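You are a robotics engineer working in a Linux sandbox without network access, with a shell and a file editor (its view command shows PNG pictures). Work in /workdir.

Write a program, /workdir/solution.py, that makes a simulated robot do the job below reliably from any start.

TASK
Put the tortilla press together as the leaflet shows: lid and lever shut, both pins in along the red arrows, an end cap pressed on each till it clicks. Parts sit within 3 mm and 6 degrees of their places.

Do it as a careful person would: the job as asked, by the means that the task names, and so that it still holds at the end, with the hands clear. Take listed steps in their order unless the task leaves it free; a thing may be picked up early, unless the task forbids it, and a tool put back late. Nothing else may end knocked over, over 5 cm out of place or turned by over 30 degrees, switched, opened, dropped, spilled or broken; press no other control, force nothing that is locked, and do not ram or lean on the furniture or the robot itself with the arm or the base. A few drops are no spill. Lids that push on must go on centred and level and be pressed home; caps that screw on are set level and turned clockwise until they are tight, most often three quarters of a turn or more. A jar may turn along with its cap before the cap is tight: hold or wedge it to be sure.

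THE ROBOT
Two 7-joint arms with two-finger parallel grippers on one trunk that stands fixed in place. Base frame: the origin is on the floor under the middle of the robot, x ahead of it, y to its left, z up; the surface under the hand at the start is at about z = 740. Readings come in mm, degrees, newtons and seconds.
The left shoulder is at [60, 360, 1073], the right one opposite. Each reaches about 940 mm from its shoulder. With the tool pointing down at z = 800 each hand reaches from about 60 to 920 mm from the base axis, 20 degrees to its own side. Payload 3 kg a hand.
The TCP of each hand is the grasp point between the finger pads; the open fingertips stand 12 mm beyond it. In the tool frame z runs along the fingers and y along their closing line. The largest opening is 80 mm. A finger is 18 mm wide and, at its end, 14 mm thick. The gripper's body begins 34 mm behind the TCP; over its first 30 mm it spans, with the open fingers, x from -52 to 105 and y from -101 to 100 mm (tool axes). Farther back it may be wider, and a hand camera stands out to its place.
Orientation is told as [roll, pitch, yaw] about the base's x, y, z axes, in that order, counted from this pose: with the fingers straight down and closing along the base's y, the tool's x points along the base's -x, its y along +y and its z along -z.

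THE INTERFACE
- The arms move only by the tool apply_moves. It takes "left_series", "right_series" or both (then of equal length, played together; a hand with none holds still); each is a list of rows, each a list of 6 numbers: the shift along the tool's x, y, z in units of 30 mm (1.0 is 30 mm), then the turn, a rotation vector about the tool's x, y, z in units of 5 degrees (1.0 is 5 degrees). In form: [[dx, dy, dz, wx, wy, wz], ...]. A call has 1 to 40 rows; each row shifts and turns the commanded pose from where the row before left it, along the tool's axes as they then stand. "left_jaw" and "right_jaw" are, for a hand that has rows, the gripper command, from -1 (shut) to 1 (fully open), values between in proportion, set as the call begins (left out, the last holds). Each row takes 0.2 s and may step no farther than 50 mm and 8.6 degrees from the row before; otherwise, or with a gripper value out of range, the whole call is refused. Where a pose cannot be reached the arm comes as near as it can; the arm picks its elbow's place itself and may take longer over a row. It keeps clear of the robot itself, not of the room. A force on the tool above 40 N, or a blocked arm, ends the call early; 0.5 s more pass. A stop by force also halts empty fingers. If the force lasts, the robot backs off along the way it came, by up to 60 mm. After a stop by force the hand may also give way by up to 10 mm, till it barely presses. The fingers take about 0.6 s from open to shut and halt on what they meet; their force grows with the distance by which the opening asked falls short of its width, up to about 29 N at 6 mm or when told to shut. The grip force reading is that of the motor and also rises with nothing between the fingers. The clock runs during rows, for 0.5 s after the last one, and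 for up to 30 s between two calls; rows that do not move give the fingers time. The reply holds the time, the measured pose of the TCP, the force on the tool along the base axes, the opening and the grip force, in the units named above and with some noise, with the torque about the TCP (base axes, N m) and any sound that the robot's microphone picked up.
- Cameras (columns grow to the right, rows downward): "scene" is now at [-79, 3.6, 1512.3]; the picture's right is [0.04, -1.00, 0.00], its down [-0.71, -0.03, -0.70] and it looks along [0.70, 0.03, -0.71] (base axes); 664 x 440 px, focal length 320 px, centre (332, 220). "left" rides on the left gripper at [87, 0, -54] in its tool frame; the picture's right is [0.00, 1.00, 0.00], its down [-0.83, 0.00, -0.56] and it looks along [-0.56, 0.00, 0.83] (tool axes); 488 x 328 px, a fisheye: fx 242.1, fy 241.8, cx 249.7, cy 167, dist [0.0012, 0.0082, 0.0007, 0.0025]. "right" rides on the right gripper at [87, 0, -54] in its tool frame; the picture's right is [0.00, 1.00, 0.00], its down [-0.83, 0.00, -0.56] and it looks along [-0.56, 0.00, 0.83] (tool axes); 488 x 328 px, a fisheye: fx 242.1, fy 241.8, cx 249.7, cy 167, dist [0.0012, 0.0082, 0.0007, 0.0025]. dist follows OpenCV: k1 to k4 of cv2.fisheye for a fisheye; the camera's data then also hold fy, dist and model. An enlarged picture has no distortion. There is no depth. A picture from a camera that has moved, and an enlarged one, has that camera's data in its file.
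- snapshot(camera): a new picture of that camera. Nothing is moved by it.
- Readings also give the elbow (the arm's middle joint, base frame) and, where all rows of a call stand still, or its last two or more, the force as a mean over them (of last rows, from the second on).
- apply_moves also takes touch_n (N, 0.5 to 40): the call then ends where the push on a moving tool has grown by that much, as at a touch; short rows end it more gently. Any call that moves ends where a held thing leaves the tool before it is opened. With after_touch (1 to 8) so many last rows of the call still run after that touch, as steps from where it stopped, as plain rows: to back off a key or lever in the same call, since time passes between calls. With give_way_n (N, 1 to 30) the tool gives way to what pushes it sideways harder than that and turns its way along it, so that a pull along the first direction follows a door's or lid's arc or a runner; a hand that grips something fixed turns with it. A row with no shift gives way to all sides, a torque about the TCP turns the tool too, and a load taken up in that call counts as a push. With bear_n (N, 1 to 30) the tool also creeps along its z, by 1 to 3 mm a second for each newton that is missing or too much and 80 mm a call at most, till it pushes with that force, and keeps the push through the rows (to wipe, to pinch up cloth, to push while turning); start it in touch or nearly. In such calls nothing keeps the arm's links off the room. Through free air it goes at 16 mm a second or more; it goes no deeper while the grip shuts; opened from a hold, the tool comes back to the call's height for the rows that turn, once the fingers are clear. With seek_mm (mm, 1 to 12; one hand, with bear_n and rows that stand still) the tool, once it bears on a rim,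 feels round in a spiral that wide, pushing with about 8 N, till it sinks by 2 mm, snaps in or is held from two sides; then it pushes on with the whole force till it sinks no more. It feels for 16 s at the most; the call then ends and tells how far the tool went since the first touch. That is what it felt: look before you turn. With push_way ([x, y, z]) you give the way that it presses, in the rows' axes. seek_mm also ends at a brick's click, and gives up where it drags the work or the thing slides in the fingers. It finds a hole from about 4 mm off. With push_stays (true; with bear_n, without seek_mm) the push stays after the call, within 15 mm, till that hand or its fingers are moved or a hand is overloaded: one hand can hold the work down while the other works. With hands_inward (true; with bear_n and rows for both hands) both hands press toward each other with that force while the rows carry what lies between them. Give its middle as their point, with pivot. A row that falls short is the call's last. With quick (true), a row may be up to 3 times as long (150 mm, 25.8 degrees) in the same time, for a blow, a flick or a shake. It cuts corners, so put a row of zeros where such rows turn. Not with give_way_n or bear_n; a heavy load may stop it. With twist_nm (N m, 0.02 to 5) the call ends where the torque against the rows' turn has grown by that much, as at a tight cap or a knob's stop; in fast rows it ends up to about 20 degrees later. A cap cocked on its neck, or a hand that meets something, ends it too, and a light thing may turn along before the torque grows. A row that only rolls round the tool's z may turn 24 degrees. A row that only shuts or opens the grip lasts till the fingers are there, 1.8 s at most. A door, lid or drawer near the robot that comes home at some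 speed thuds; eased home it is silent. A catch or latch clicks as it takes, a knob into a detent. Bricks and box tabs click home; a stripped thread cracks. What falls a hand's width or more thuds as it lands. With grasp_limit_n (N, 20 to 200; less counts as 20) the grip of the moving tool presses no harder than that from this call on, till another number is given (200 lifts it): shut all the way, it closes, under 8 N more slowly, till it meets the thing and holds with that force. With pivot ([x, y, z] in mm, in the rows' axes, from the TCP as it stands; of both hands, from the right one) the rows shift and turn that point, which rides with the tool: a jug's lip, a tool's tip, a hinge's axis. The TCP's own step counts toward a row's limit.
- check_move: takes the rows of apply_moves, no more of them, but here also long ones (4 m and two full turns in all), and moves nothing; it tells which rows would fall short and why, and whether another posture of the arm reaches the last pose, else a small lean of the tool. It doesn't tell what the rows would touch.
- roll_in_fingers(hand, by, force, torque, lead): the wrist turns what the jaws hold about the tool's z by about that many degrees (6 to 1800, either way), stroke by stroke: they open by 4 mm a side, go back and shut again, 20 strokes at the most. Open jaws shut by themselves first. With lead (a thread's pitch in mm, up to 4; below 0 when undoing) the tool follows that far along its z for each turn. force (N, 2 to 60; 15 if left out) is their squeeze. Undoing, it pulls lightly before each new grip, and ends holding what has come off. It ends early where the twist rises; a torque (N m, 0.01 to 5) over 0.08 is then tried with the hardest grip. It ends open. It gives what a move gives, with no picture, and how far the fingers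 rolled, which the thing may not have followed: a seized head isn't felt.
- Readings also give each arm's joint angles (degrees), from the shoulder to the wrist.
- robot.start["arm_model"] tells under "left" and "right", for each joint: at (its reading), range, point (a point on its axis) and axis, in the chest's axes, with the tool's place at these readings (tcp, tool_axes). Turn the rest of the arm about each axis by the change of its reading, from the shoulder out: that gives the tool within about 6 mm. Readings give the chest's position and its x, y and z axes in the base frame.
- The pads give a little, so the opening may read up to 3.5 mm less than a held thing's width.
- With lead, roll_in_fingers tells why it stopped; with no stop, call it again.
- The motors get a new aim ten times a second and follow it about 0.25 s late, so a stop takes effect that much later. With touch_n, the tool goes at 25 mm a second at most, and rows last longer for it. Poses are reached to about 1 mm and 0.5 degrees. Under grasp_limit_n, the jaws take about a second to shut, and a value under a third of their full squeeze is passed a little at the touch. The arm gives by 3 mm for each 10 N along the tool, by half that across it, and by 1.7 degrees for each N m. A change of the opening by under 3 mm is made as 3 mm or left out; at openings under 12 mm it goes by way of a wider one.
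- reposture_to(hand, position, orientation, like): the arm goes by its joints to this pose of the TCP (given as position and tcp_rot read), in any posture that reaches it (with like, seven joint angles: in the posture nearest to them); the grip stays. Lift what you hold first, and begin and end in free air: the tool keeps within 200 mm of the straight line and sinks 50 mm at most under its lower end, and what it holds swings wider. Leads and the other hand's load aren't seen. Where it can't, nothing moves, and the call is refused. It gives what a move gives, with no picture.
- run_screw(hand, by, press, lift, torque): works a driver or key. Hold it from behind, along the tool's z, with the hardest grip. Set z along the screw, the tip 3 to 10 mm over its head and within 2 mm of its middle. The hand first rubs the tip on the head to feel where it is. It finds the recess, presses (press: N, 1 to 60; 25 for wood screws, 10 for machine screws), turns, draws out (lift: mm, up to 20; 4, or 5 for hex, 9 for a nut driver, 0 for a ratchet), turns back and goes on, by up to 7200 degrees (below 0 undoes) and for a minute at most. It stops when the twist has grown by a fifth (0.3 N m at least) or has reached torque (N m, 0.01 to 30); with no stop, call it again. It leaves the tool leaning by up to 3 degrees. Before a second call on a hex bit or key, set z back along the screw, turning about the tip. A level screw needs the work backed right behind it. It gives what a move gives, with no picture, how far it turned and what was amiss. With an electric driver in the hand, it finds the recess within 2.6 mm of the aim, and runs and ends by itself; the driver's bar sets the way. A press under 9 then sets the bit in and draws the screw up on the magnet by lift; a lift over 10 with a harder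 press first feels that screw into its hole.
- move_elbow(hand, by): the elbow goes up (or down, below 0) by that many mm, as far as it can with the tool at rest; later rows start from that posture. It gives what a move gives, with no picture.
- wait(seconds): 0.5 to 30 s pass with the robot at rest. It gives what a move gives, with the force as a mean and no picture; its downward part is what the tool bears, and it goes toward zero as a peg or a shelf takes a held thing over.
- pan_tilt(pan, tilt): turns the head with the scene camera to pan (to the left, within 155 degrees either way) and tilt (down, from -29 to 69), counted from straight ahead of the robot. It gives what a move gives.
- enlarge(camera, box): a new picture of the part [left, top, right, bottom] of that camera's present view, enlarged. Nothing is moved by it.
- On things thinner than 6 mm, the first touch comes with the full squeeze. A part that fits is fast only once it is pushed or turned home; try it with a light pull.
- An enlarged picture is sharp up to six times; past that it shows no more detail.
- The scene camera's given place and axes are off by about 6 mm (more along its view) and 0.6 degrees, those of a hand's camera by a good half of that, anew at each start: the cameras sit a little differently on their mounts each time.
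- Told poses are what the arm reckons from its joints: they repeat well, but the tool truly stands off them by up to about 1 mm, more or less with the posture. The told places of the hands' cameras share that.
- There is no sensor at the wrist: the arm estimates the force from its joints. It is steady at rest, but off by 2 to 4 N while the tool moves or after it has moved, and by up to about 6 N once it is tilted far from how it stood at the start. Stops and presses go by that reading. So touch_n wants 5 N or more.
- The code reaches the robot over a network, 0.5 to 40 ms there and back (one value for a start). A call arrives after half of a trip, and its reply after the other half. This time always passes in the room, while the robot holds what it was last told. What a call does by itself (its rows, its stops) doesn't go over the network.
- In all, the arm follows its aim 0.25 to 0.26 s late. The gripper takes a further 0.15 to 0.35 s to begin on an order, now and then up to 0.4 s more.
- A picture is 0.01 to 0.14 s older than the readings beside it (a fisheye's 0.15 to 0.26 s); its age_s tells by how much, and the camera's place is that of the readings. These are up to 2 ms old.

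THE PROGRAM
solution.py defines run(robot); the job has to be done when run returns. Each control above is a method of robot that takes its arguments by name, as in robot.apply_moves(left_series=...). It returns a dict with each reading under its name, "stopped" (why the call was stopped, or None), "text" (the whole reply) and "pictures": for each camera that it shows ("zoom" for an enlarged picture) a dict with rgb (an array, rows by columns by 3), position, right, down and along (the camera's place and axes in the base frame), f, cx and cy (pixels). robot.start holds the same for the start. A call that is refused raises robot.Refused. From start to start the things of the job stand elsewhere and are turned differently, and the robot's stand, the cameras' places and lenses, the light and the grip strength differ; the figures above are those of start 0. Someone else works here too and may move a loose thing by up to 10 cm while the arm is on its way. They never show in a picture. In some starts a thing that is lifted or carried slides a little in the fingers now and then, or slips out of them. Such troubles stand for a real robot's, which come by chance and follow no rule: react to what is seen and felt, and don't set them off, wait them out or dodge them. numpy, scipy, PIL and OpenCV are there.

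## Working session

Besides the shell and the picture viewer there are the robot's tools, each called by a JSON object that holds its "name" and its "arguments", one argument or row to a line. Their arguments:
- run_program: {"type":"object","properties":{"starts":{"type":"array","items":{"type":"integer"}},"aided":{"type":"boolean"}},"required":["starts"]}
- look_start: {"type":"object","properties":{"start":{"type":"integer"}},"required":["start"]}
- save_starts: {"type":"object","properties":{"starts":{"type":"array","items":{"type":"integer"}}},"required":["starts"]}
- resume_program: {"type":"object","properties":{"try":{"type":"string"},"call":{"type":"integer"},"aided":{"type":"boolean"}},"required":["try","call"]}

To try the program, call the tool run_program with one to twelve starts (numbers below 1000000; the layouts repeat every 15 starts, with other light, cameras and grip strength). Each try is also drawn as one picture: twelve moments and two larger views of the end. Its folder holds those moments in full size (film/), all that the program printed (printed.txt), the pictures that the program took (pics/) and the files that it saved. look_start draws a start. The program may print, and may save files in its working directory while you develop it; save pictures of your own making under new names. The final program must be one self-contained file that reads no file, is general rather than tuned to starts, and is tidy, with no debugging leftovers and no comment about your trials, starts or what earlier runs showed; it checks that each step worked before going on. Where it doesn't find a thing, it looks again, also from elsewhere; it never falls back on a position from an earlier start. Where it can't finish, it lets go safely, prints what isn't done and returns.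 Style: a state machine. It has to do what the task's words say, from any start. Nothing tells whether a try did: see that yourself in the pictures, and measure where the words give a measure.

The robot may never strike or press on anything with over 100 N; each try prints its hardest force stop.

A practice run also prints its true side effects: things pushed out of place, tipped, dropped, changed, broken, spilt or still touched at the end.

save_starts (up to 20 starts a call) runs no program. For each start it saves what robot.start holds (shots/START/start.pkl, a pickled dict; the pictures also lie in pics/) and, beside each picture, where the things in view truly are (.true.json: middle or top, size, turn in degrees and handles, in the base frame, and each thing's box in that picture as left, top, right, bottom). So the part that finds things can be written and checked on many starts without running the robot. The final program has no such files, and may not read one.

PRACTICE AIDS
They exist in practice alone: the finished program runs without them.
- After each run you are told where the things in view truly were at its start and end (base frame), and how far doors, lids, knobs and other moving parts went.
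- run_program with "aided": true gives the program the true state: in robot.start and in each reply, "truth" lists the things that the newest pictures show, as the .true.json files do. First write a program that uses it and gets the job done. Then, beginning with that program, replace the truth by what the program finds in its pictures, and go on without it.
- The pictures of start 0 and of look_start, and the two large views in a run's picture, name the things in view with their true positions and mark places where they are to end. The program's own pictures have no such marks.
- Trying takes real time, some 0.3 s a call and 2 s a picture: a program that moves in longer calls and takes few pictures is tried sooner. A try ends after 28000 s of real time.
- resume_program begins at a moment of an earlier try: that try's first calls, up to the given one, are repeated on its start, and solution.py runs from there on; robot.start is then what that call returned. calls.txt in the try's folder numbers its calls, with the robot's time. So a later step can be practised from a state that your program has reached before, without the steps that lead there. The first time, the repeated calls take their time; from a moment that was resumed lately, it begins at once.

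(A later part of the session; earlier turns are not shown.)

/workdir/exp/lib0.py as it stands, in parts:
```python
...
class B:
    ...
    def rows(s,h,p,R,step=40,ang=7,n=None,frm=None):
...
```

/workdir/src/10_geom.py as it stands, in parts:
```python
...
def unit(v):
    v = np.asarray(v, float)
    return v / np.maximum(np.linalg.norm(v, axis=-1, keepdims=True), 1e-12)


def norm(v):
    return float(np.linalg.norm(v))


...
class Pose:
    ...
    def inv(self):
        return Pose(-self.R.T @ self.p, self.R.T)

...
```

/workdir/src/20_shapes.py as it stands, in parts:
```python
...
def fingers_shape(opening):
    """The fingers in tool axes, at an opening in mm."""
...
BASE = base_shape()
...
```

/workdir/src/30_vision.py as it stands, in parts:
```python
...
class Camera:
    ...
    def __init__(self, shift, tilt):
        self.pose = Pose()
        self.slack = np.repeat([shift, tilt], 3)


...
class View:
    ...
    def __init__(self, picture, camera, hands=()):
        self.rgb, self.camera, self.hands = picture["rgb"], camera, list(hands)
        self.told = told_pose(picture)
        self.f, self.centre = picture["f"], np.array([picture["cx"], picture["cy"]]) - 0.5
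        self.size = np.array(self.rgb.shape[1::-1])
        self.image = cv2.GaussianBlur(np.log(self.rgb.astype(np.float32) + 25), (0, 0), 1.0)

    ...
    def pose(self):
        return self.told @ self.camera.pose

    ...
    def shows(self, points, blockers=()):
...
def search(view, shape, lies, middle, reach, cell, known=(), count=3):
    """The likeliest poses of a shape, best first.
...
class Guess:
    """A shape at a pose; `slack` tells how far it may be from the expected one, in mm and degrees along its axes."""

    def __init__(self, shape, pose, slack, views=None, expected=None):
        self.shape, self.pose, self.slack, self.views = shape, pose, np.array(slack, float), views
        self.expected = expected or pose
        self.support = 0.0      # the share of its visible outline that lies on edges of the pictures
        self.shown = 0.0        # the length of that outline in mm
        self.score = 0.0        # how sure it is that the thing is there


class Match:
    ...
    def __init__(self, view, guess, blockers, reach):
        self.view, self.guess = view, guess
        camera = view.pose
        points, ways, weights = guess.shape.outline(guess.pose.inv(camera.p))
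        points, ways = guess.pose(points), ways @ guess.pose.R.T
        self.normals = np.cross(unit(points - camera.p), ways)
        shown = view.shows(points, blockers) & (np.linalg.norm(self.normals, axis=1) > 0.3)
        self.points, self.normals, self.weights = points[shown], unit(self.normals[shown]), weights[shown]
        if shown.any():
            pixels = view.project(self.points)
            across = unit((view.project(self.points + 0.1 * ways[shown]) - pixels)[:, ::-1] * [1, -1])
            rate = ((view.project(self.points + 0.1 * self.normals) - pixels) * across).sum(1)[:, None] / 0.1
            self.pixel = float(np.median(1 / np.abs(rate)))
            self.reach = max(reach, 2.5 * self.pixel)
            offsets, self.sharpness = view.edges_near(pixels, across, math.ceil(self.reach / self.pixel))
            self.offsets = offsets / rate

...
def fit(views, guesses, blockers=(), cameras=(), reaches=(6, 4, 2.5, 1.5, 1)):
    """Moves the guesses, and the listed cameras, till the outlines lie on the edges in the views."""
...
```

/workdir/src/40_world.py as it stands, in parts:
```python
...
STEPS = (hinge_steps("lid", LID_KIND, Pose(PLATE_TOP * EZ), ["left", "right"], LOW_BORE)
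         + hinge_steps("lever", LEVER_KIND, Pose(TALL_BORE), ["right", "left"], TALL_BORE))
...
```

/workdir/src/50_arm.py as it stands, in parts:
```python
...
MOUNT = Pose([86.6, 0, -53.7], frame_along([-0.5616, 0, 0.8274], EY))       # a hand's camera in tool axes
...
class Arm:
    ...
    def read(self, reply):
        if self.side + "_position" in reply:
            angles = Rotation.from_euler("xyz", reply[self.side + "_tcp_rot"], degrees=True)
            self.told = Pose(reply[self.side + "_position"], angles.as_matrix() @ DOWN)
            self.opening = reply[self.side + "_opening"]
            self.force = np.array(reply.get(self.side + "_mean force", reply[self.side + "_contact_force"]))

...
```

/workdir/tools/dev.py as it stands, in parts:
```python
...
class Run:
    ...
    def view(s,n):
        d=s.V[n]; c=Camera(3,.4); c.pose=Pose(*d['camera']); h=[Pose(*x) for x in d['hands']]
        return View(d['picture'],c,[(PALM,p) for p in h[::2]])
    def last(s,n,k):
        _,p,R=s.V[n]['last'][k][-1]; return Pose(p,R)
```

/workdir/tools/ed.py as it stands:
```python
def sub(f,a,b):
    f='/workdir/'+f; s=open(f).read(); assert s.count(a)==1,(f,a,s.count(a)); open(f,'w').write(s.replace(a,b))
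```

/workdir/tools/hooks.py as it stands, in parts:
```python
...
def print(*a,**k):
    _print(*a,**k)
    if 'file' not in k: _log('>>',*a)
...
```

```bash
cd /workdir && cat tools/views.py tools/dev.py; grep -v "  jaws\|'stopped'\|   fit" runs/020_start12/log.txt | cut -c1-170 | sed 's/^ *[0-9]* //; s/  */ /g' | awk '/^FETCH done 3/{p=1} p' | head -120
```

```text
import cv2,sys,numpy as np,glob
a=sys.argv[1].split('_'); d=glob.glob('/workdir/runs/%03d_start%s'%(int(a[0]),a[1] if a[1:] else '*'))[0]; cols=int(sys.argv[2]); sc=float(sys.argv[3])
ims=[]
for n in sys.argv[4:]:
    im=cv2.imread('%s/views/%s.jpg'%(d,n)); im=cv2.resize(im,None,fx=sc,fy=sc,interpolation=cv2.INTER_AREA); cv2.putText(im,n,(4,18),0,.6,(0,255,255),2); ims.append(im)
h=max(i.shape[0] for i in ims); w=max(i.shape[1] for i in ims)
ims=[cv2.copyMakeBorder(i,0,h-i.shape[0],0,w-i.shape[1],0) for i in ims]
while len(ims)%cols: ims.append(ims[0]*0)
cv2.imwrite('/workdir/v/a.png',np.vstack([np.hstack(ims[i:i+cols]) for i in range(0,len(ims),cols)]))
import pickle,glob,time,sys,os
for f in sorted(glob.glob('/workdir/src/*.py')):
    if os.path.basename(f)[:2]<=os.environ.get('UPTO','99'): exec(compile(open(f).read(),f,'exec'))
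def overlay(view,things,sc=1.0,col=None):
    im=cv2.resize(view.rgb,None,fx=sc,fy=sc,interpolation=cv2.INTER_CUBIC)
    for shape,pose in things:
        P,T,w=shape.outline(pose.inv(view.pose.p)); P=pose(P)
        ok=view.pose.inv(P)[:,2]>5
        for u,ww in zip((view.project(P[ok])+.5)*sc-.5,w[ok]):
            if abs(u).max()<5000: cv2.circle(im,(int(u[0]*16),int(u[1]*16)),13,col or ((0,255,0) if ww>.5 else (0,160,255)),-1,cv2.LINE_AA,4)
    return im
def sheet(ims,cols,out='/workdir/v/a.png'):
    h=max(i.shape[0] for i in ims); w=max(i.shape[1] for i in ims)
    ims=[cv2.copyMakeBorder(i,0,h-i.shape[0],0,w-i.shape[1],0) for i in ims]
    while len(ims)%cols: ims.append(ims[0]*0)
    cv2.imwrite(out,np.vstack([np.hstack(ims[i:i+cols]) for i in range(0,len(ims),cols)])[...,::-1])
class Run:
    def __init__(s,name): s.V=pickle.load(open(glob.glob('/workdir/runs/%s/views.pkl'%name)[0],'rb'))
    def view(s,n):
        d=s.V[n]; c=Camera(3,.4); c.pose=Pose(*d['camera']); h=[Pose(*x) for x in d['hands']]
        return View(d['picture'],c,[(PALM,p) for p in h[::2]])
    def last(s,n,k):
        _,p,R=s.V[n]['last'][k][-1]; return Pose(p,R)
FETCH done 3 call 285
 travel right (604.6, 18.5, 959.0 | -180.0, 0.0, -145.2) e [-1. 0.2 -1.1]
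 at base (666.4, 61.7, 739.0 | 0.3, 0.1, -110.0) truth-est [-0.2 -1.1 1. ]
 travel right (804.3, -201.1, 909.5 | -180.0, 15.0, -167.9) e [ 1. -0.4 0.9]
 at lever (954.7, -273.1, 749.0 | -0.8, -2.4, 20.7) truth-est [ 0.1 -0. 1.4]
FERRY done 3 call 292
 travel right (833.2, -97.3, 844.0 | 148.1, 2.2, 103.2) e [-0.3 0.6 0.6]
 at lever (950.9, -269.6, 752.4 | -0.1, -4.9, 20.6) truth-est [ 4. -3.5 -3.3]
 feel right (859.4, -89.5, 798.0 | 145.7, 1.2, 103.0) e [ 1.1 -0.1 0.1] F [-1.61 -2.27 1.71]
 at lever (951.6, -270.8, 752.0 | -0.8, -4.7, 20.3) truth-est [ 2.7 -2.6 -1.6]
 feel right (866.8, -88.6, 786.9 | 145.9, 1.9, 102.6) e [-0.4 0.3 -0.6] F [-1.2 -0.8 1.24]
 feel right (877.8, -86.7, 770.4 | 145.9, 1.9, 102.6) e [-0.3 0.1 -0.2] F [-0.82 -2.99 1.94]
 feel right (878.2, -86.5, 795.1 | 145.7, 1.9, 102.7) e [ 0. -0.4 0.2] F [-0.07 -1.73 1.2 ]
 travel right (733.8, -74.3, 820.1 | 150.4, 1.7, 142.6) e [-0. 0.8 0.5]
 feel right (733.8, -74.3, 771.1 | 150.4, 1.7, 142.6) e [ 0.5 -0.1 -0. ] F [ 1.05 -1.54 2.56]
>> Setback: the lever had to be laid down elsewhere first.
PLAN done 3 call 316
FETCH done 3 call 316
 travel right (603.7, 18.9, 959.0 | -180.0, 0.0, -145.1) e [ 0.6 -0.4 0.1]
 at base (666.2, 61.9, 738.8 | 0.2, 0.1, -109.9) truth-est [-0.1 -1.2 1.2]
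 travel right (754.4, -141.0, 933.2 | -180.0, 0.0, -162.5) e [-0.4 0. -0.5]
 at lever (912.9, -167.7, 749.7 | -0.4, -4.9, 61.2) truth-est [ 0.6 -0.3 -0.1]
 travel right (807.6, -119.3, 845.6 | -175.1, -0.4, -28.8) e [-0.1 -0.6 0.1]
 at lever (913.1, -167.8, 749.8 | -1.0, -3.2, 61.0) truth-est [ 0.2 -0.8 0.8]
 feel right (811.0, -113.4, 784.8 | -176.8, -1.0, -29.1) e [ 0.3 -0.3 1.1] F [-0.29 -1. 2.97]
 at lever (913.2, -168.0, 750.0 | -1.0, -2.9, 60.9) truth-est [ 0. -0.8 0.8]
 feel right (811.7, -113.0, 774.9 | -177.0, -1.0, -29.2) e [0.1 0.2 0.5] F [-1.39 -1.74 1.28]
 feel right (812.5, -112.2, 754.9 | -177.0, -1.0, -29.2) e [ 0.1 0.4 -0.3] F [ 0.01 -3.37 1.54]
 feel right (812.5, -112.2, 779.8 | -177.0, -0.9, -29.3) e [ 0. -0.1 0. ] F [-1.93 -2.49 -0.64]
SET_DOWN done 3 call 340
 travel right (679.3, 56.8, 875.2 | 179.9, 0.3, 159.9) e [-0.6 -0.2 -1.1]
 load (-0.2, -3.8, -2.0 | 2.2, 0.3, -0.2)
 feel right (683.6, 56.3, 832.3 | -179.8, -2.0, 159.9) e [-0.8 0.1 0.2] F [ 0.03 -1.84 0.08]
 load (-0.2, -2.8, -3.4 | 2.7, 0.2, -0.2)
 load (-0.3, -2.9, -3.4 | 2.7, 0.2, -0.2)
 feel right (683.0, 56.4, 802.9 | -179.9, -2.4, 160.0) touch e [-0.4 0.2 9.7] F [ 0.2 -3.9 2.3]
 load (0.1, -1.0, 5.7 | -2.4, 0.4, -0.1)
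 load (-0.1, -1.7, 5.2 | -2.1, 0.5, -0.1)
 load (0.0, -2.4, 5.1 | -1.9, -0.1, -0.1)
 feel right (682.0, 56.7, 804.0 | 179.8, 2.2, 159.9) touch e [1. 0. 9.1] F [-0.6 -2.8 -0.1]
 load (-0.2, 0.3, 11.8 | -6.0, 0.2, -0.2)
 load (-0.3, -0.2, 11.9 | -6.0, 0.2, -0.2)
 feel right (679.6, 56.4, 805.2 | -179.9, 6.3, 160.0) touch e [-0. 0.2 8. ] F [-1. -2.3 1.7]
 load (-0.1, 2.3, 20.1 | -10.5, 0.2, -0.1)
 load (-0.0, 1.2, 21.7 | -11.1, 0.6, -0.1)
 load (-0.2, 1.2, 21.3 | -10.9, 0.9, -0.2)
 feel right (679.9, 59.0, 805.6 | -179.2, 11.2, 160.0) touch e [-0.9 0.1 8. ] F [-1.1 -1.7 2.2]
>> Setback: the lever does not go between the ears.
RECOVER done 3 call 429
 feel right (679.7, 58.7, 885.2 | -179.1, 11.5, 159.9) e [ 0. -0.6 0.2] F [-2.58 -0.98 -1.46]
SURVEY done 3 call 430
CALIBRATE done 3 call 439
RESUME done 3 call 439
 travel left (596.9, 94.9, 959.9 | -180.0, 0.0, 153.7) e [0.4 0.2 0.1]
 at base (666.9, 60.6, 740.3 | 0.0, 0.1, -109.3) truth-est [-0.9 0.1 -0.3]
SET_DOWN done 3 call 443
 travel right (680.1, 55.8, 877.4 | -179.2, 10.9, 160.9) e [-0.3 0.2 -0.5]
 load (-0.0, -6.6, 39.3 | -18.8, 0.3, -0.1)
 feel right (690.9, 53.2, 837.8 | -179.8, 18.8, 160.0) e [-0.1 0.4 -0.1] F [-1.85 -3.3 2.31]
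 load (0.0, -7.7, 39.7 | -18.7, 0.5, -0.1)
 feel right (692.0, 52.8, 807.6 | -179.7, 18.7, 159.9) touch e [ 0.7 -0.2 5. ] F [-1.3 -2.4 2.7]
 load (-0.0, -3.7, 50.7 | -24.2, 0.5, -0.2)
 load (0.1, -2.2, 50.0 | -24.1, 0.6, -0.1)
 load (-0.2, -2.5, 49.5 | -23.5, 0.7, -0.4)
 load (0.3, 7.5, 44.9 | -23.2, -0.1, 0.3)
 feel right (680.0, 57.0, 836.4 | 179.6, 23.0, 159.2) e [-0.7 0. 0.4] F [-0.79 -2.9 0.23]
 load (0.5, 1.0, 46.6 | -22.7, 0.6, 0.5)
 feel right (686.0, 53.8, 836.3 | -179.8, 22.5, 159.1) e [-0.5 0.3 0.2] F [-2.13 -2.65 -0.93]
 load (0.5, -2.3, 46.8 | -22.1, 0.1, 0.9)
>> Setback: the lever could not be lined up.
RECOVER done 3 call 497
 feel right (686.2, 53.2, 886.3 | 180.0, 22.6, 159.2) e [-0.3 -0.4 -0.1] F [-0.96 -1.25 -0.7 ]
SURVEY done 3 call 498
CALIBRATE done 3 call 507
RESUME done 3 call 507
 travel left (596.8, 94.9, 959.9 | 180.0, 0.0, 153.7) e [-0. -0. -0.6]
 at base (667.0, 61.6, 740.4 | -0.0, -0.0, -110.3) truth-est [-1.1 -1. -0.4]
 travel right (621.4, -377.0, 806.2 | 179.7, 22.1, -90.9) e [-0.3 0.7 0.5]
 feel right (621.4, -377.0, 757.2 | 179.7, 22.1, -90.9) e [-0.6 -0.8 -0.3] F [-0.36 -1.43 1.21]
SURVEY done 3 call 515
CALIBRATE done 3 call 525
RESUME done 3 call 525
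 travel left (596.9, 94.9, 959.9 | 180.0, 0.0, 153.7) e [-0.6 -0.3 -0.1]
 at base (667.2, 61.3, 740.5 | -0.0, -0.0, -110.3) truth-est [-1.3 -0.7 -0.5]
PLAN done 3 call 528
FETCH done 3 call 528
 travel right (604.7, 18.5, 960.5 | -180.0, 0.0, -145.2) e [ 0.5 -0.1 -1.5]
 at base (666.2, 61.5, 739.5 | -0.0, 0.1, -109.8) truth-est [-0.2 -0.8 0.5]
 travel right (559.0, -389.4, 920.2 | -180.0, 0.0, 176.6) e [ 1.6 -0. 1.5]
 at lever (620.0, -490.1, 749.1 | -0.5, -2.9, -0.3) truth-est [ 0.8 -0.6 0.8]
 travel right (615.5, -404.3, 845.2 | -177.1, -0.5, -90.3) e [ 0.1 -0.1 0.1]
 at lever (619.4, -490.3, 750.3 | -1.1, -2.6, -0.7) truth-est [ 0.5 -0.4 0.7]
 feel right (618.9, -404.6, 785.6 | -177.4, -1.1, -90.8) e [-0.2 0. -0.6] F [-1.21 -1.77 1.32]
 at lever (619.3, -490.0, 750.5 | -0.9, -2.3, -0.7) truth-est [ 0.8 -0.7 0.1]
 feel right (619.3, -404.6, 776.2 | -177.7, -0.9, -90.7) e [-0.5 0. 0.1] F [-0.64 -3.44 1.27]
 feel right (620.1, -405.0, 756.2 | -177.7, -0.9, -90.7) e [ 0.6 0.5 -0.4] F [-2.16 -2.48 1.57]
 feel right (620.0, -404.8, 781.4 | -177.7, -0.9, -91.0) e [-0.3 -0.4 -0.4] F [-1.45 -2.25 -0.84]
SET_DOWN done 3 call 553
 travel right (651.9, 66.6, 876.2 | 180.0, -0.1, 160.0) e [-0.4 -0. 0.5]
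 load (0.2, -0.4, 0.6 | 0.3, -0.0, 0.0)
 feel right (652.5, 67.4, 834.5 | 179.9, -0.4, 160.1) e [ 0.4 -0.5 0.2] F [-1.2 -1.99 0.07]
 load (0.2, -0.5, 0.5 | 0.3, -0.2, 0.0)
 load (0.0, -0.6, 0.5 | 0.4, -0.3, -0.1)
 feel right (652.6, 67.1, 804.4 | 179.7, -0.4, 161.5) touch e [0.4 0.4 4.1] F [-1.7 -3.4 1. ]
CHECK done 3 call 574
 travel right (568.6, 69.4, 937.1 | -180.0, 0.0, -163.6) e [0.1 0.1 0.1]
 travel right (573.9, 105.0, 937.1 | 180.0, 0.0, 146.4) e [ 0.5 -0.5 0.3]
 press (667.0, 60.7, 739.0 | 0.0, 0.0, -109.4) truth-est [-1.1 -0. 1. ] (-0.4, -0.3, 29.2 | -0.9, 0.0, 0.3) (29.9, 97.1, 43.1 | -0.0, 0.0, 90.8) (-33.5, 97.1, 43
 seated lever True (-0.4, -99.3, 59.5 | 0.5, -3.4, 0.4) [-1.5 1.2 3.4]
PLAN done 4 call 580
FETCH done 4 call 580
 travel right (753.5, -193.4, 883.7 | -180.0, 0.0, -166.5) e [-1.5 -0.3 -0.9]
 at pin (782.7, -218.4, 768.0 | 1.6, -0.0, 1.6) truth-est [-0.8 -0. 1.1]
 travel right (782.7, -221.0, 861.0 | -180.0, 1.6, -88.4) e [-0.5 -0.4 0.2]
 at pin (782.3, -218.1, 768.7 | 0.4, -0.0, 1.0) truth-est [-0.8 -0.4 1. ]
 feel right (782.3, -218.3, 801.7 | -180.0, 0.4, -89.0) e [ 0.4 0.3 -0.5] F [-2.53 -2.32 0.52]
 at pin (782.2, -218.4, 769.2 | 0.5, -0.0, 1.2) truth-est [-0.6 -0.1 0.5]
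 feel right (782.2, -218.6, 792.2 | -180.0, 0.5, -88.8) e [-0. 0.5 -0.4] F [-0.01 -3.06 2.99]
 feel right (782.2, -218.4, 772.2 | -180.0, 0.5, -88.8) e [-0.1 0.7 0.4] F [-1.34 -3.35 1.94]
 feel right (782.1, -218.9, 796.8 | 180.0, 0.2, -89.1) e [ 0.4 -0.4 0.1] F [-0.23 -2.57 -1.69]
```

```bash
cd /workdir && grep -v "  jaws\|'stopped'" runs/020_start12/log.txt | cut -c1-170 | sed 's/^ *[0-9]* //; s/  */ /g' | awk '/^INSERT_PIN done 4/{p=1} p' | head -62; grep -B12 -A8 "SET_DOWN done 3 call 553" runs/020_start12/log.txt | grep "fit v" | tail -3;  grep -A22 "SET_DOWN done 3 call 553" runs/020_start12/log.txt | grep "fit v"
```

```text
INSERT_PIN done 4 call 602
 travel right (534.9, -10.8, 838.3 | -180.0, 0.2, -109.2) e [-0.4 -0.8 2.1]
 fit v[97] PIN 0.78 187mm d(1.9,0.7)
 load (0.0, 0.5, 1.3 | 0.3, -0.0, 0.2)
 fit v[97] PRESS 0.70 632mm d(2.1,0.2)
 feel right (538.4, 0.6, 803.2 | 180.0, -0.3, -109.8) e [0.3 0.3 0.4] F [-1.02 -2.83 -0.05]
 fit v[98] PIN 0.76 186mm d(0.2,0.1)
 load (-0.0, 0.7, 1.3 | 0.4, -0.0, 0.0)
 fit v[98] PRESS 0.63 520mm d(2.0,1.4)
 fit v[99] PIN 0.74 184mm d(0.1,0.1)
 load (-0.0, 0.8, 1.2 | 0.5, -0.0, -0.0)
 fit v[99] PRESS 0.62 526mm d(1.1,0.4)
 fit v[100] PIN 0.77 184mm d(0.1,0.1)
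 load (0.0, 0.7, 1.2 | 0.4, -0.0, 0.0)
 fit v[100] PRESS 0.62 523mm d(0.2,0.1)
 feel right (547.3, 29.1, 800.7 | 180.0, -0.4, -111.6) e [-0.4 0.2 0.3] F [-0.07 -3.6 1.68]
 fit v[101] PIN 0.80 148mm d(0.1,1.4)
 load (0.0, 0.6, 1.1 | 1.9, -0.0, 0.0)
 fit v[101] PRESS 0.60 505mm d(1.2,0.5)
 feel right (559.1, 59.1, 801.4 | 180.0, -1.8, -111.1) touch e [ -4. -10.6 0.2] F [-0.1 -1. 0.6]
 fit v[102] PIN 0.87 105mm d(0.1,1.0)
 load (0.0, 0.7, 1.1 | 2.8, -0.0, 0.0)
 fit v[102] PRESS 0.63 537mm d(0.4,0.3)
 fit v[103] PIN 0.78 191mm d(0.2,0.6)
 load (-0.0, 0.5, 1.2 | 3.4, -0.0, -0.2)
 fit v[103] PRESS 0.62 533mm d(1.4,0.6)
 fit v[104] PIN 0.79 191mm d(0.0,0.1)
 load (-0.0, 0.5, 1.2 | 3.4, -0.0, -0.2)
 fit v[104] PRESS 0.62 546mm d(0.9,0.3)
 feel right (547.8, 29.3, 800.4 | 180.0, -3.3, -110.9) touch e [ -7.5 -19.6 -0.3] F [-1.4 -1.9 0.8]
 fit v[105] PIN 0.72 192mm d(0.1,0.5)
 load (-0.0, 0.4, 1.2 | 3.8, -0.0, -0.1)
 fit v[105] PRESS 0.61 537mm d(1.4,1.5)
 fit v[106] PIN 0.72 189mm d(0.1,0.2)
 load (0.0, 0.5, 1.2 | 3.7, -0.0, -0.2)
 fit v[106] PRESS 0.60 537mm d(0.6,0.5)
 feel right (546.4, 34.1, 800.8 | 180.0, -3.7, -112.8) touch e [-1.8 -4.6 -0.3] F [-1.8 -2.6 0.1]
 fit v[107] PIN 0.77 160mm d(0.2,1.9)
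 load (0.0, 0.3, 1.2 | 5.6, -0.0, -0.1)
 fit v[107] PRESS 0.58 455mm d(0.7,0.4)
>> Setback: the pin does not go in.
RECOVER done 4 call 668
 feel right (535.7, 9.0, 850.9 | -179.9, -3.6, -112.9) e [ 0.5 0.1 -0.2] F [ 0.06 -2.86 -1.74]
SURVEY done 4 call 669
CALIBRATE done 4 call 678
RESUME done 4 call 678
 travel left (597.1, 96.2, 968.5 | 180.0, 0.0, 153.8) e [-0.1 -0.6 0.2]
 fit v[110] PRESS 0.69 2138mm d(1.9,0.1)
 fit v[110] PRESS 0.54 2051mm d(0.7,0.3)
 fit v[110] PRESS 0.70 2141mm d(0.3,0.0)
 fit v[110] PRESS 0.70 2140mm d(0.1,0.0)
 at base (666.5, 61.9, 740.8 | 0.1, 0.1, -110.8) truth-est [-0.5 -0.2 -0.8]
INSERT_PIN done 4 call 682
 travel right (532.8, -6.9, 838.3 | -180.0, -5.5, -110.7) e [1.2 0.5 1.2]
 fit v[111] PIN 0.70 193mm d(0.2,0.7)
 load (0.1, 0.1, 1.2 | 6.3, 0.0, -0.1)
 fit v[111] PRESS 0.69 592mm d(1.3,0.9)
 feel right (536.9, 8.0, 801.9 | -180.0, -6.2, -111.6) e [-0.3 -0. -0.3] F [-1.91 -1.67 -0.71]
 fit v[112] PIN 0.75 190mm d(0.4,0.6)
 load (0.0, 0.4, 1.1 | 5.7, -0.0, -0.2)
 fit v[112] PRESS 0.62 542mm d(1.3,0.8)
 fit v[113] PIN 0.74 189mm d(0.1,0.1)
  739    fit v[89] PRESS 0.83 665mm d(0.8,0.1)
  749    fit v[90] LEVER 0.71 414mm d(0.1,0.1)
  749    fit v[90] PRESS 0.82 784mm d(0.0,1.1)
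  739    fit v[89] LEVER 0.76 412mm d(0.8,0.4)
  739    fit v[89] PRESS 0.83 665mm d(0.8,0.1)
  749    fit v[90] LEVER 0.71 414mm d(0.1,0.1)
  749    fit v[90] PRESS 0.82 784mm d(0.0,1.1)
  756    fit v[91] LEVER 0.71 410mm d(0.2,0.2)
  756    fit v[91] PRESS 0.81 782mm d(0.1,0.2)
  770    fit v[92, 93] BASE 0.74 1911mm d(1.8,0.9) LID 0.80 1366mm d(0.8,1.4) PIN 0.68 134mm d(2.5,0.8) CAP 0.00 0mm d(0.0,0.0) LEVER 0.68 1051mm d(3.0,3.4)
```

```bash
cd /workdir && python3 tools/views.py 20_6 3 0.7 73 74 75
```

```text
(no output)
```

View /workdir/v/a.png

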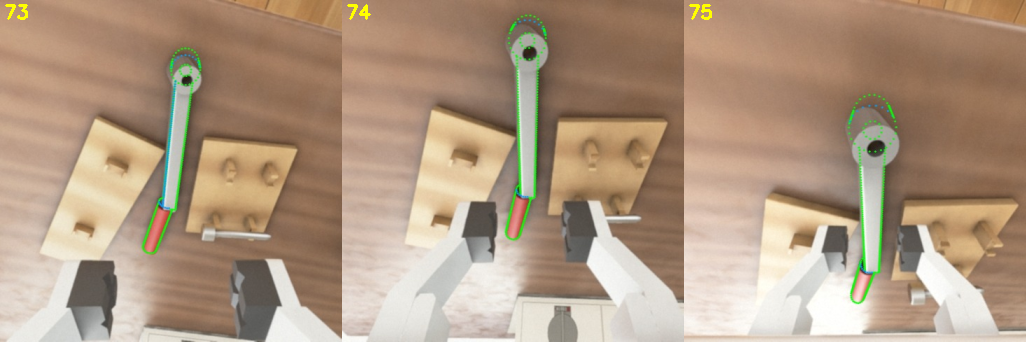

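```bash
cd /workdir && python3 tools/views.py 20_12 3 0.9 90 98 100
```

```text
(no output)
```

View /workdir/v/a.png

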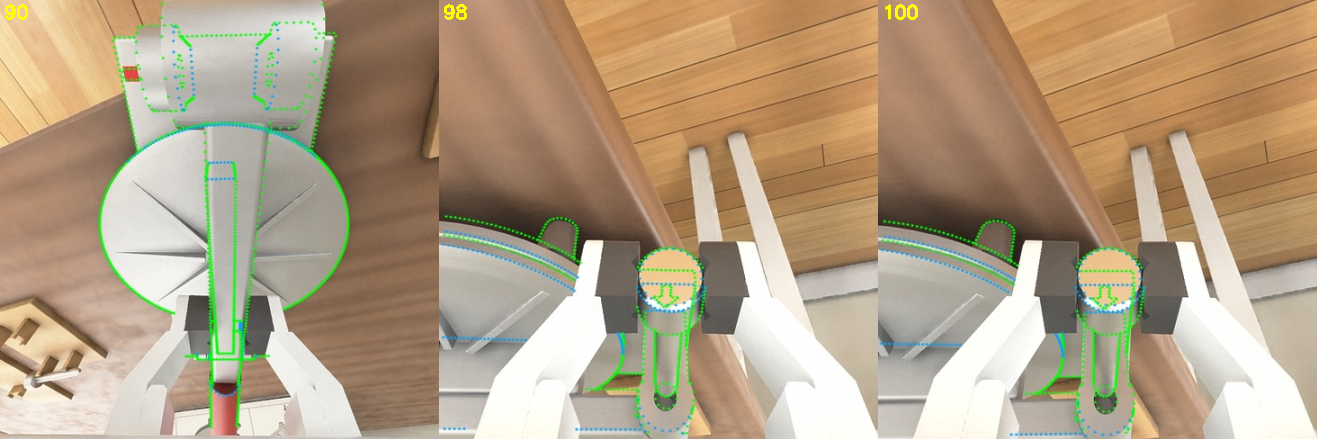

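```bash
cd /workdir && cat > /tmp/a.py <<'E'
exec(open('/workdir/tools/dev.py').read())
R=Run('020_start12')
for n in list(range(78,108)):
    L=R.V[n]['last']
    for k in ('PRESS','BASE'):
        if k in L: print(n,k,R.last(n,k), 'f=%.0f'%R.V[n]['picture']['f'], R.V[n]['picture']['rgb'].shape)
E
python3 /tmp/a.py
```

```text
78 PRESS (667.2, 62.0, 739.9 | -0.2, 0.2, -110.2) f=245 (488, 488, 3)
80 PRESS (663.4, 61.3, 739.9 | 0.0, 0.0, 70.7) f=1283 (728, 1781, 3)
81 PRESS (667.0, 61.6, 740.4 | -0.0, -0.0, -110.3) f=403 (488, 488, 3)
83 PRESS (663.6, 61.3, 739.9 | 0.0, 0.0, 70.7) f=1283 (728, 1781, 3)
84 PRESS (667.2, 61.3, 740.5 | -0.0, -0.0, -110.3) f=404 (488, 488, 3)
85 PRESS (666.2, 61.5, 739.5 | -0.0, 0.1, -109.8) f=402 (488, 488, 3)
89 PRESS (666.4, 62.3, 739.5 | -0.0, 0.1, -109.8) f=245 (488, 488, 3)
90 PRESS (666.5, 62.2, 739.5 | -0.0, 0.1, -108.7) f=245 (488, 488, 3)
91 PRESS (666.5, 62.3, 739.5 | -0.0, 0.0, -108.6) f=245 (488, 488, 3)
92 BASE (667.0, 60.7, 739.0 | 0.0, 0.0, -109.4) f=389 (488, 488, 3)
93 BASE (667.0, 60.7, 739.0 | 0.0, 0.0, -109.4) f=389 (488, 488, 3)
97 PRESS (666.1, 59.7, 740.6 | 0.0, 0.1, -109.6) f=366 (488, 488, 3)
98 PRESS (666.8, 59.2, 738.8 | 0.0, 0.0, -111.0) f=381 (488, 488, 3)
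99 PRESS (667.4, 59.8, 738.2 | 0.0, 0.0, -111.4) f=380 (488, 488, 3)
100 PRESS (667.4, 59.9, 738.0 | -0.0, 0.1, -111.5) f=381 (488, 488, 3)
101 PRESS (666.7, 59.0, 738.5 | -0.0, 0.1, -111.1) f=426 (488, 488, 3)
102 PRESS (666.6, 59.3, 738.8 | -0.0, 0.1, -110.8) f=485 (488, 488, 3)
103 PRESS (667.4, 60.1, 738.0 | -0.0, 0.1, -111.4) f=379 (488, 488, 3)
104 PRESS (667.5, 60.9, 737.7 | -0.0, 0.1, -111.0) f=380 (488, 488, 3)
105 PRESS (667.2, 62.2, 737.9 | -0.0, 0.1, -112.5) f=387 (488, 488, 3)
106 PRESS (667.0, 61.7, 738.0 | -0.0, 0.1, -113.0) f=379 (488, 488, 3)
107 PRESS (666.6, 61.1, 738.2 | -0.0, 0.1, -112.5) f=414 (488, 488, 3)
```

```bash
cd /workdir && python3 - <<'E'
import sys; sys.path.insert(0,'tools')
from ed import sub
sub('src/30_vision.py','''    def __init__(self, shape, pose, slack, views=None, expected=None):
        self.shape, self.pose, self.slack, self.views = shape, pose, np.array(slack, float), views
        self.expected = expected or pose
''','''    def __init__(self, shape, pose, slack, views=None, expected=None, focus=(0, math.inf)):
        self.shape, self.pose, self.slack, self.views = shape, pose, np.array(slack, float), views
        self.expected = expected or pose
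        self.focus = focus      # centre and radius of the piece of the shape that counts
''')
sub('src/30_vision.py','''        points, ways = guess.pose(points), ways @ guess.pose.R.T
        self.normals = np.cross(unit(points - camera.p), ways)
        shown = view.shows(points, blockers) & (np.linalg.norm(self.normals, axis=1) > 0.3)
''','''        counted = np.linalg.norm(points - guess.focus[0], axis=1) < guess.focus[1]
        points, ways = guess.pose(points), ways @ guess.pose.R.T
        self.normals = np.cross(unit(points - camera.p), ways)
        shown = counted & view.shows(points, blockers) & (np.linalg.norm(self.normals, axis=1) > 0.3)
''')
E
cat > /tmp/a.py <<'E'
exec(open('/workdir/tools/dev.py').read())
import re
for run in sys.argv[1:]:
    R=Run(run)
    state=None; done=0; rows=[]
    for l in open('/workdir/runs/%s/log.txt'%run):
        m=re.match(r' *\d+ ([A-Z_]+) done (\d)',l)
        if m: state,done=m.group(1),int(m.group(2)); rows.append(None); continue
        m=re.search(r'fit v\[([\d, ]+)\] (PRESS|BASE)',l)
        if m:
            n=int(m.group(1).split(',')[-1])
            if not rows or rows[-1]!=(n,state,done): rows.append((n,state,done))
    anchor=None; views=[]
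    for r in rows:
        if r is None: views=[]; continue
        n,state,done=r; L=R.V[n]['last']; k='BASE' if 'BASE' in L else 'PRESS'
        if state not in('SET_DOWN','INSERT_PIN','PUT_CAP','PUSH_PIN'):
            anchor=R.last(n,k); continue
        step=STEPS[done]; v=R.view(n)
        nm={'SET_DOWN':'LID' if done==0 else 'LEVER','INSERT_PIN':'PIN','PUT_CAP':'CAP','PUSH_PIN':'none'}[state]
        if nm in L: v.hands.append((globals()[nm],R.last(n,nm)))
        v.hands.append((fingers_shape(14 if nm in('LID','LEVER') else 17 if nm in L else 0),v.told@MOUNT.inv))
        blk=[(s.kind.shape,anchor@s.seat) for s in STEPS[:done]]
        views.append(v); out=[]
        for vs,sl in (([v],1.0),([v],0.3),(views[-3:],0.5)):
            g=Guess(BASE,anchor,(sl,sl,sl*.5,.01,.01,.01),focus=(step.hole,38))
            fit(vs,[g],blk,reaches=(4,2.5,1.5,1))
            out.append('%s %.2f %3d'%(np.round((anchor.inv@g.pose).p,1),g.support,g.shown))
        old=anchor.inv(R.last(n,k)(step.hole))-step.hole
        print(run[4:],n,state[:7],done,'old',np.round(old,1),'|',' | '.join(out))
E
python3 /tmp/a.py 020_start12 020_start1 | sed 's/  */ /g; s/\[ /[/g; s/ \]/]/g'
```

```text
start12 24 SET_DOW 0 old [0.3 0. -0.] | [0.1 0.1 -0.] 0.80 10 | [0. 0. -0.] 0.73 11 | [0. 0. -0.] 0.73 11
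start12 25 SET_DOW 0 old [0.4 -0. -0.] | [0.3 -0. 0.1] 0.66 102 | [0.2 -0. 0.] 0.66 102 | [0.3 -0. 0.] 0.68 114
start12 31 INSERT_ 1 old [-2.9 -0.6 -1.4] | [0.1 -0.7 -0.1] 0.72 103 | [0. -0.5 -0.] 0.71 107 | [0.1 -0.6 -0.1] 0.72 103
start12 32 INSERT_ 1 old [-3.4 -0.7 -1.3] | [0. -0.7 -0.3] 0.71 159 | [0.1 -0.6 -0.1] 0.70 157 | [0.1 -0.7 -0.2] 0.71 257
start12 33 INSERT_ 1 old [-1.8 0. -0.9] | [0.2 -0.2 -0.2] 0.69 155 | [0.1 -0.2 -0.1] 0.67 155 | [0.1 -0.5 -0.2] 0.69 411
start12 34 INSERT_ 1 old [-0.7 -0.7 -0.8] | [0. -0.5 -0.3] 0.79 74 | [0.1 -0.4 -0.1] 0.77 79 | [0.1 -0.5 -0.3] 0.71 386
start12 35 PUSH_PI 1 old [-2.6 -0.6 -1.5] | [-0.5 -0.7 -0.5] 0.61 246 | [0.1 -0.6 -0.2] 0.59 245 | [0.1 -0.7 -0.3] 0.60 245
start12 41 PUT_CAP 2 old [0.7 -0.1 0.5] | [0.9 -0. 0.4] 0.73 225 | [0.6 -0.1 0.] 0.73 222 | [0.8 -0.1 0.1] 0.72 225
start12 42 PUT_CAP 2 old [-1.2 0.7 -0.3] | [-1. 0.5 0.2] 0.73 232 | [-0.3 0.5 0.2] 0.71 232 | [0.6 0.3 0.5] 0.69 460
start12 43 PUT_CAP 2 old [0.4 -0.5 0.2] | [0.4 -0.3 0.2] 0.80 127 | [0.3 -0.2 0.] 0.78 131 | [0.5 0.1 0.5] 0.69 591
start12 44 PUT_CAP 2 old [0.4 -0.2 0.1] | [0.3 -0. 0.2] 0.77 145 | [0.2 -0. 0.] 0.77 145 | [0.3 0.1 0.4] 0.70 514
start12 45 PUT_CAP 2 old [0.2 -0.1 0.5] | [0.2 -0. 0.2] 0.79 140 | [0.2 -0. 0.] 0.78 144 | [0.3 -0.1 0.1] 0.77 423
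start12 46 PUT_CAP 2 old [0.1 -0.3 0.1] | [0.1 -0.1 0.3] 0.77 148 | [0.1 -0.1 0.] 0.77 148 | [0.2 -0.1 0.1] 0.77 437
start12 57 SET_DOW 3 old [-1.5 0. 0.] | [1.2 0.6 0.1] 0.71 31 | [0.3 0.1 -0.] 0.32 34 | [0.8 0.4 0.] 0.57 34
start12 58 SET_DOW 3 old [-1.4 0. 0.] | [0. 0. 0.] 0.00 0 | [0. 0. 0.] 0.00 0 | [0.8 0.4 0.] 0.57 34
start12 59 SET_DOW 3 old [-1. 0.1 0.] | [0. 0. 0.] 0.00 0 | [0. 0. 0.] 0.00 0 | [0.9 0.4 0.] 0.57 35
start12 60 SET_DOW 3 old [-1.3 0. 0.1] | [-0.7 0.4 -0.] 0.54 6 | [-0. 0. 0.] 0.36 3 | [0.1 -0.1 -0.] 0.35 3
start12 61 SET_DOW 3 old [-1.1 0. 0.1] | [0. 0. 0.] 0.00 0 | [0. 0. 0.] 0.00 0 | [0.1 -0.1 -0.] 0.35 3
start12 62 SET_DOW 3 old [-1.1 0. 0.1] | [0. 0. 0.] 0.00 0 | [0. 0. 0.] 0.00 0 | [0.1 -0.1 -0.] 0.35 3
start12 63 SET_DOW 3 old [-1.3 0.1 0.1] | [0. 0. 0.] 0.00 0 | [0. 0. 0.] 0.00 0 | [0. 0. 0.] 0.00 0
start12 64 SET_DOW 3 old [-1.3 0.1 0.1] | [0. 0. 0.] 0.00 0 | [0. 0. 0.] 0.00 0 | [0. 0. 0.] 0.00 0
start12 65 SET_DOW 3 old [-1.4 0.1 0.1] | [0. 0. 0.] 0.00 0 | [0. 0. 0.] 0.00 0 | [0. 0. 0.] 0.00 0
start12 66 SET_DOW 3 old [-1.2 0.1 0.1] | [0. 0. 0.] 0.00 0 | [0. 0. 0.] 0.00 0 | [0. 0. 0.] 0.00 0
start12 67 SET_DOW 3 old [-1.5 0.1 0.1] | [0. 0. 0.] 0.00 0 | [0. 0. 0.] 0.00 0 | [0. 0. 0.] 0.00 0
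start12 71 SET_DOW 3 old [-2.7 -0. -0.] | [0. 0. 0.] 0.00 0 | [0. 0. 0.] 0.00 0 | [0. 0. 0.] 0.00 0
start12 72 SET_DOW 3 old [-3.1 0. 0.] | [0. 0. 0.] 0.00 0 | [0. 0. 0.] 0.00 0 | [0. 0. 0.] 0.00 0
start12 73 SET_DOW 3 old [-3.4 0.1 0.] | [0. 0. 0.] 0.00 0 | [0. 0. 0.] 0.00 0 | [0. 0. 0.] 0.00 0
start12 74 SET_DOW 3 old [-3.9 0.1 0.] | [0. 0. 0.] 0.00 0 | [0. 0. 0.] 0.00 0 | [0. 0. 0.] 0.00 0
start12 75 SET_DOW 3 old [-4.1 0.1 0.] | [0. 0. 0.] 0.00 0 | [0. 0. 0.] 0.00 0 | [0. 0. 0.] 0.00 0
start12 76 SET_DOW 3 old [-3.6 0.1 0.] | [0. 0. 0.] 0.00 0 | [0. 0. 0.] 0.00 0 | [0. 0. 0.] 0.00 0
start12 77 SET_DOW 3 old [-3.2 0.1 -0.] | [0. 0. 0.] 0.00 0 | [0. 0. 0.] 0.00 0 | [0. 0. 0.] 0.00 0
start12 78 SET_DOW 3 old [-3. 0.1 -0.] | [0. 0. 0.] 0.00 0 | [0. 0. 0.] 0.00 0 | [0. 0. 0.] 0.00 0
start12 89 SET_DOW 3 old [-0.9 0. 0.] | [0. 0. 0.] 0.00 0 | [0. 0. 0.] 0.00 0 | [0. 0. 0.] 0.00 0
start12 90 SET_DOW 3 old [1. 0.1 -0.] | [1.2 0.5 0.1] 0.57 42 | [0.5 0.2 0.] 0.35 42 | [1.1 0.4 0.1] 0.54 42
start12 91 SET_DOW 3 old [1.2 0. -0.] | [1.1 0.3 0.4] 0.54 63 | [0.7 -0. 0.] 0.45 66 | [1.1 0.4 0.2] 0.54 105
start12 97 INSERT_ 4 old [1. -0.5 1.6] | [-0.1 0.4 0.1] 0.73 53 | [-0. 0.3 0.] 0.77 50 | [-0.1 0.4 0.] 0.76 50
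start12 98 INSERT_ 4 old [-1.2 0.3 -0.2] | [0. -0.1 0.7] 0.80 138 | [-0.1 -0.1 0.2] 0.77 135 | [-0.2 -0.1 0.4] 0.77 185
start12 99 INSERT_ 4 old [-2.7 0.7 -0.8] | [0.3 -0.2 0.6] 0.77 133 | [-0.1 -0.2 0.1] 0.75 126 | [-0.1 -0.1 0.5] 0.77 321
start12 100 INSERT_ 4 old [-3. 0.7 -1.] | [0.3 -0.1 0.5] 0.80 130 | [-0. -0.1 0.1] 0.76 129 | [0.1 -0.1 0.6] 0.79 401
start12 101 INSERT_ 4 old [-1.2 0.4 -0.4] | [-0.1 0. 0.5] 0.65 121 | [-0.1 0. 0.1] 0.66 117 | [0. -0.1 0.5] 0.75 382
start12 102 INSERT_ 4 old [-0.9 0.1 -0.1] | [-0.1 -0. 0.6] 0.75 123 | [-0.2 -0. 0.2] 0.73 122 | [-0.1 -0. 0.5] 0.73 377
start12 103 INSERT_ 4 old [-2.9 0.6 -1.] | [0.1 -0.1 0.5] 0.80 141 | [-0.1 -0.1 0.1] 0.78 138 | [-0.1 -0. 0.5] 0.74 385
start12 104 INSERT_ 4 old [-3.1 0.4 -1.3] | [0. -0.2 0.6] 0.78 135 | [-0.1 -0.2 0.1] 0.75 141 | [-0.1 -0.1 0.5] 0.78 402
start12 105 INSERT_ 4 old [-6.8 -0.2 -1.1] | [-1.6 -0.9 0.8] 0.79 133 | [-0.1 -0.9 0.] 0.69 138 | [-0.1 -0.3 0.4] 0.69 409
start12 106 INSERT_ 4 old [-7. -0.1 -0.9] | [-1.5 -1.2 0.8] 0.74 133 | [-0.1 -1. 0.] 0.64 139 | [-0.7 -0.9 0.2] 0.65 410
start12 107 INSERT_ 4 old [-5.6 -0.4 -0.7] | [-1.3 -1.4 0.7] 0.70 126 | [-0.1 -1. 0.] 0.53 121 | [-1.2 -1.1 0.6] 0.69 404
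start12 111 INSERT_ 4 old [-1.5 0. -1.3] | [0.4 0.3 -0.3] 0.72 100 | [0.2 0.2 -0.1] 0.70 107 | [0.3 0.3 -0.2] 0.72 107
start12 112 INSERT_ 4 old [-3. 0.6 -2.4] | [0.9 0.1 -0.2] 0.84 124 | [0.2 0.1 -0.1] 0.81 117 | [0.5 0.2 -0.2] 0.78 228
start12 113 INSERT_ 4 old [-3.7 1.1 -2.9] | [0.9 0.3 -0.2] 0.81 121 | [0.1 0.3 -0.1] 0.78 117 | [0.7 0.2 -0.3] 0.79 347
start12 114 INSERT_ 4 old [-4.2 0.8 -2.9] | [0.7 0.1 -0.2] 0.81 124 | [0.1 0.1 -0.1] 0.80 117 | [0.8 0.2 -0.2] 0.81 370
start12 115 INSERT_ 4 old [-12.1 -0.2 -2.7] | [-0.7 -1.6 -0.1] 0.55 130 | [0. -0.9 0.] 0.47 130 | [0.7 0.1 -0.2] 0.59 374
start12 116 INSERT_ 4 old [-13.3 0.2 -3.1] | [-1.2 -2.2 0.] 0.50 143 | [0. -0.9 -0.] 0.31 141 | [-0.3 -1.2 0.2] 0.41 389
start12 117 INSERT_ 4 old [-12.9 0.2 -2.9] | [-1.2 -2.5 0.1] 0.53 144 | [-0. -1. -0.] 0.29 148 | [-0.5 -2. -0.] 0.50 420
start12 118 INSERT_ 4 old [-11.5 -0.1 -2.8] | [-1.6 -2.3 0.4] 0.46 123 | [0. -0.6 -0.] 0.25 128 | [-1.1 -2.4 0.1] 0.49 424
start12 119 INSERT_ 4 old [-10.9 -0.5 -1.7] | [0.4 -2. -0.5] 0.42 101 | [-0. -0. 0.] 0.24 108 | [-1.2 -2.3 0.2] 0.44 388
start12 120 INSERT_ 4 old [-12.9 0.2 -2.7] | [0.5 -3. -0.5] 0.57 141 | [0. -0.8 -0.] 0.29 138 | [-1.1 -2.3 0.2] 0.42 384
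start12 121 INSERT_ 4 old [-13.2 0.2 -3.] | [-0.2 -2.7 -0.4] 0.53 137 | [0.1 -0.7 -0.] 0.35 134 | [0.2 -2.4 -0.4] 0.47 381
start12 122 INSERT_ 4 old [-12.2 0.1 -2.7] | [-1.5 -2.1 0.4] 0.48 132 | [-0. -0.9 0.] 0.36 129 | [-0.8 -2.5 0.1] 0.48 405
start1 24 SET_DOW 0 old [1.2 0. -0.] | [0.3 0.3 0.] 0.98 15 | [0.1 0.1 0.] 0.93 15 | [0.2 0.2 0.] 0.96 15
start1 25 SET_DOW 0 old [1.2 -0. 0.] | [0.9 -0.2 1.] 0.70 111 | [0.1 -0.1 -0.] 0.54 108 | [0.8 -0.1 0.3] 0.65 128
start1 31 INSERT_ 1 old [-3.2 1.1 -1.2] | [0.1 1.2 0.1] 0.76 122 | [-0. 0.9 0.] 0.75 119 | [-0. 1.1 0.1] 0.75 122
start1 32 INSERT_ 1 old [-3.5 0.7 -0.8] | [-0.5 0.8 0.1] 0.70 181 | [-0.1 0.7 0.1] 0.70 181 | [-0.1 0.9 0.1] 0.73 297
start1 33 INSERT_ 1 old [-2.8 0.4 -0.5] | [-0.1 0.8 0.2] 0.68 166 | [-0.1 0.7 0.1] 0.68 167 | [-0.2 0.9 0.2] 0.71 460
start1 34 INSERT_ 1 old [-1.4 0.2 -0.4] | [-0.5 0.8 0.1] 0.83 98 | [-0.2 0.6 0.1] 0.82 98 | [-0.3 0.8 0.1] 0.72 446
start1 35 PUSH_PI 1 old [-3.4 0.3 -1.1] | [-0.8 0.7 -0.1] 0.61 271 | [-0.1 0.6 0.] 0.61 271 | [-0.2 0.7 0.] 0.61 271
start1 41 PUT_CAP 2 old [0.3 -1.8 0.3] | [0.4 -1.8 0.5] 0.78 174 | [0.3 -1.4 0.] 0.73 171 | [0.3 -1.6 0.1] 0.78 171
start1 42 PUT_CAP 2 old [-1.7 -0.2 -0.4] | [-1.2 -0.3 0.3] 0.66 196 | [-0.3 -0.2 0.2] 0.64 202 | [0.2 -0.6 0.4] 0.58 372
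start1 43 PUT_CAP 2 old [0.4 -1.9 0.4] | [0.4 -1.5 0.2] 0.75 118 | [0.3 -0.8 -0.] 0.71 118 | [0.3 -1.6 0.3] 0.62 464
start1 44 PUT_CAP 2 old [0.5 -1.7 0.5] | [0.5 -1.5 0.2] 0.82 126 | [0.4 -1.1 -0.] 0.79 126 | [0.4 -1.1 0.3] 0.65 431
start1 51 SET_DOW 3 old [0.4 0. -0.] | [0.1 0.1 0.1] 0.85 87 | [0.1 0. 0.] 0.85 87 | [0.1 0. 0.] 0.85 87
start1 52 SET_DOW 3 old [0.5 0. -0.] | [0.2 -0.4 0.] 0.93 24 | [0.1 -0. 0.] 0.91 24 | [0.1 -0.1 0.] 0.86 111
start1 59 SET_DOW 3 old [0.2 -0. -0.] | [0. 0. 0.] 0.00 0 | [0. 0. 0.] 0.00 0 | [0. 0. 0.] 0.00 0
start1 60 SET_DOW 3 old [0.3 -0.1 -0.] | [0.4 -0.5 0.7] 0.50 75 | [0.2 -0.3 0.1] 0.46 72 | [0.4 -0.4 0.3] 0.48 72
start1 66 INSERT_ 4 old [-0.7 -0.8 0.8] | [-0.6 -0.4 0.5] 0.79 95 | [-0.1 -0.3 0.1] 0.76 89 | [-0.3 -0.4 0.2] 0.76 92
start1 67 INSERT_ 4 old [-3.2 0.6 0.8] | [-0.1 -0.6 0.8] 0.70 166 | [-0.2 -0.5 0.3] 0.64 171 | [-0.4 -0.5 0.5] 0.71 259
start1 68 INSERT_ 4 old [-4.1 0.9 0.8] | [-0.1 -0.5 0.9] 0.68 177 | [-0.2 -0.4 0.2] 0.63 170 | [-0.3 -0.5 0.7] 0.70 440
start1 69 INSERT_ 4 old [-0. -0.4 1.4] | [-0.6 -0.1 0.8] 0.76 156 | [-0.3 -0.1 0.3] 0.68 148 | [-0.3 -0.4 0.8] 0.69 484
start1 70 INSERT_ 4 old [-0.1 -0.5 1.5] | [-0.8 -0.4 0.8] 0.79 124 | [-0.6 -0.4 0.5] 0.70 124 | [-0.6 -0.3 0.8] 0.72 439
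start1 71 PUSH_PI 4 old [1.4 -0.1 2.] | [-0.4 -0.7 0.6] 0.61 227 | [-0.2 -0.6 0.3] 0.59 230 | [-0.3 -0.7 0.4] 0.60 227
start1 74 PUSH_PI 4 old [1.3 -0.6 1.6] | [-0.3 -0.6 0.6] 0.65 234 | [-0.3 -0.5 0.3] 0.63 240 | [-0.4 -0.5 0.4] 0.64 234
start1 80 PUT_CAP 5 old [0.2 -1.8 0.4] | [0.2 -2.1 0.4] 0.59 171 | [0.2 -1.3 0.] 0.50 171 | [0.2 -1.9 0.1] 0.58 168
start1 81 PUT_CAP 5 old [0.8 0.4 1.] | [0.1 0.1 0.4] 0.72 201 | [-0.1 0.1 0.1] 0.72 201 | [-0. 0.1 0.3] 0.59 369
start1 82 PUT_CAP 5 old [0.6 -1.9 1.1] | [0.3 -2.2 0.3] 0.57 129 | [0.2 -1.4 0.] 0.42 133 | [0.1 0.1 0.3] 0.53 477
start1 83 PUT_CAP 5 old [0.7 -1.5 0.9] | [0.5 -2.2 0.3] 0.50 132 | [0.3 -0.9 0.] 0.45 129 | [0.3 -0. 0.3] 0.49 442
```

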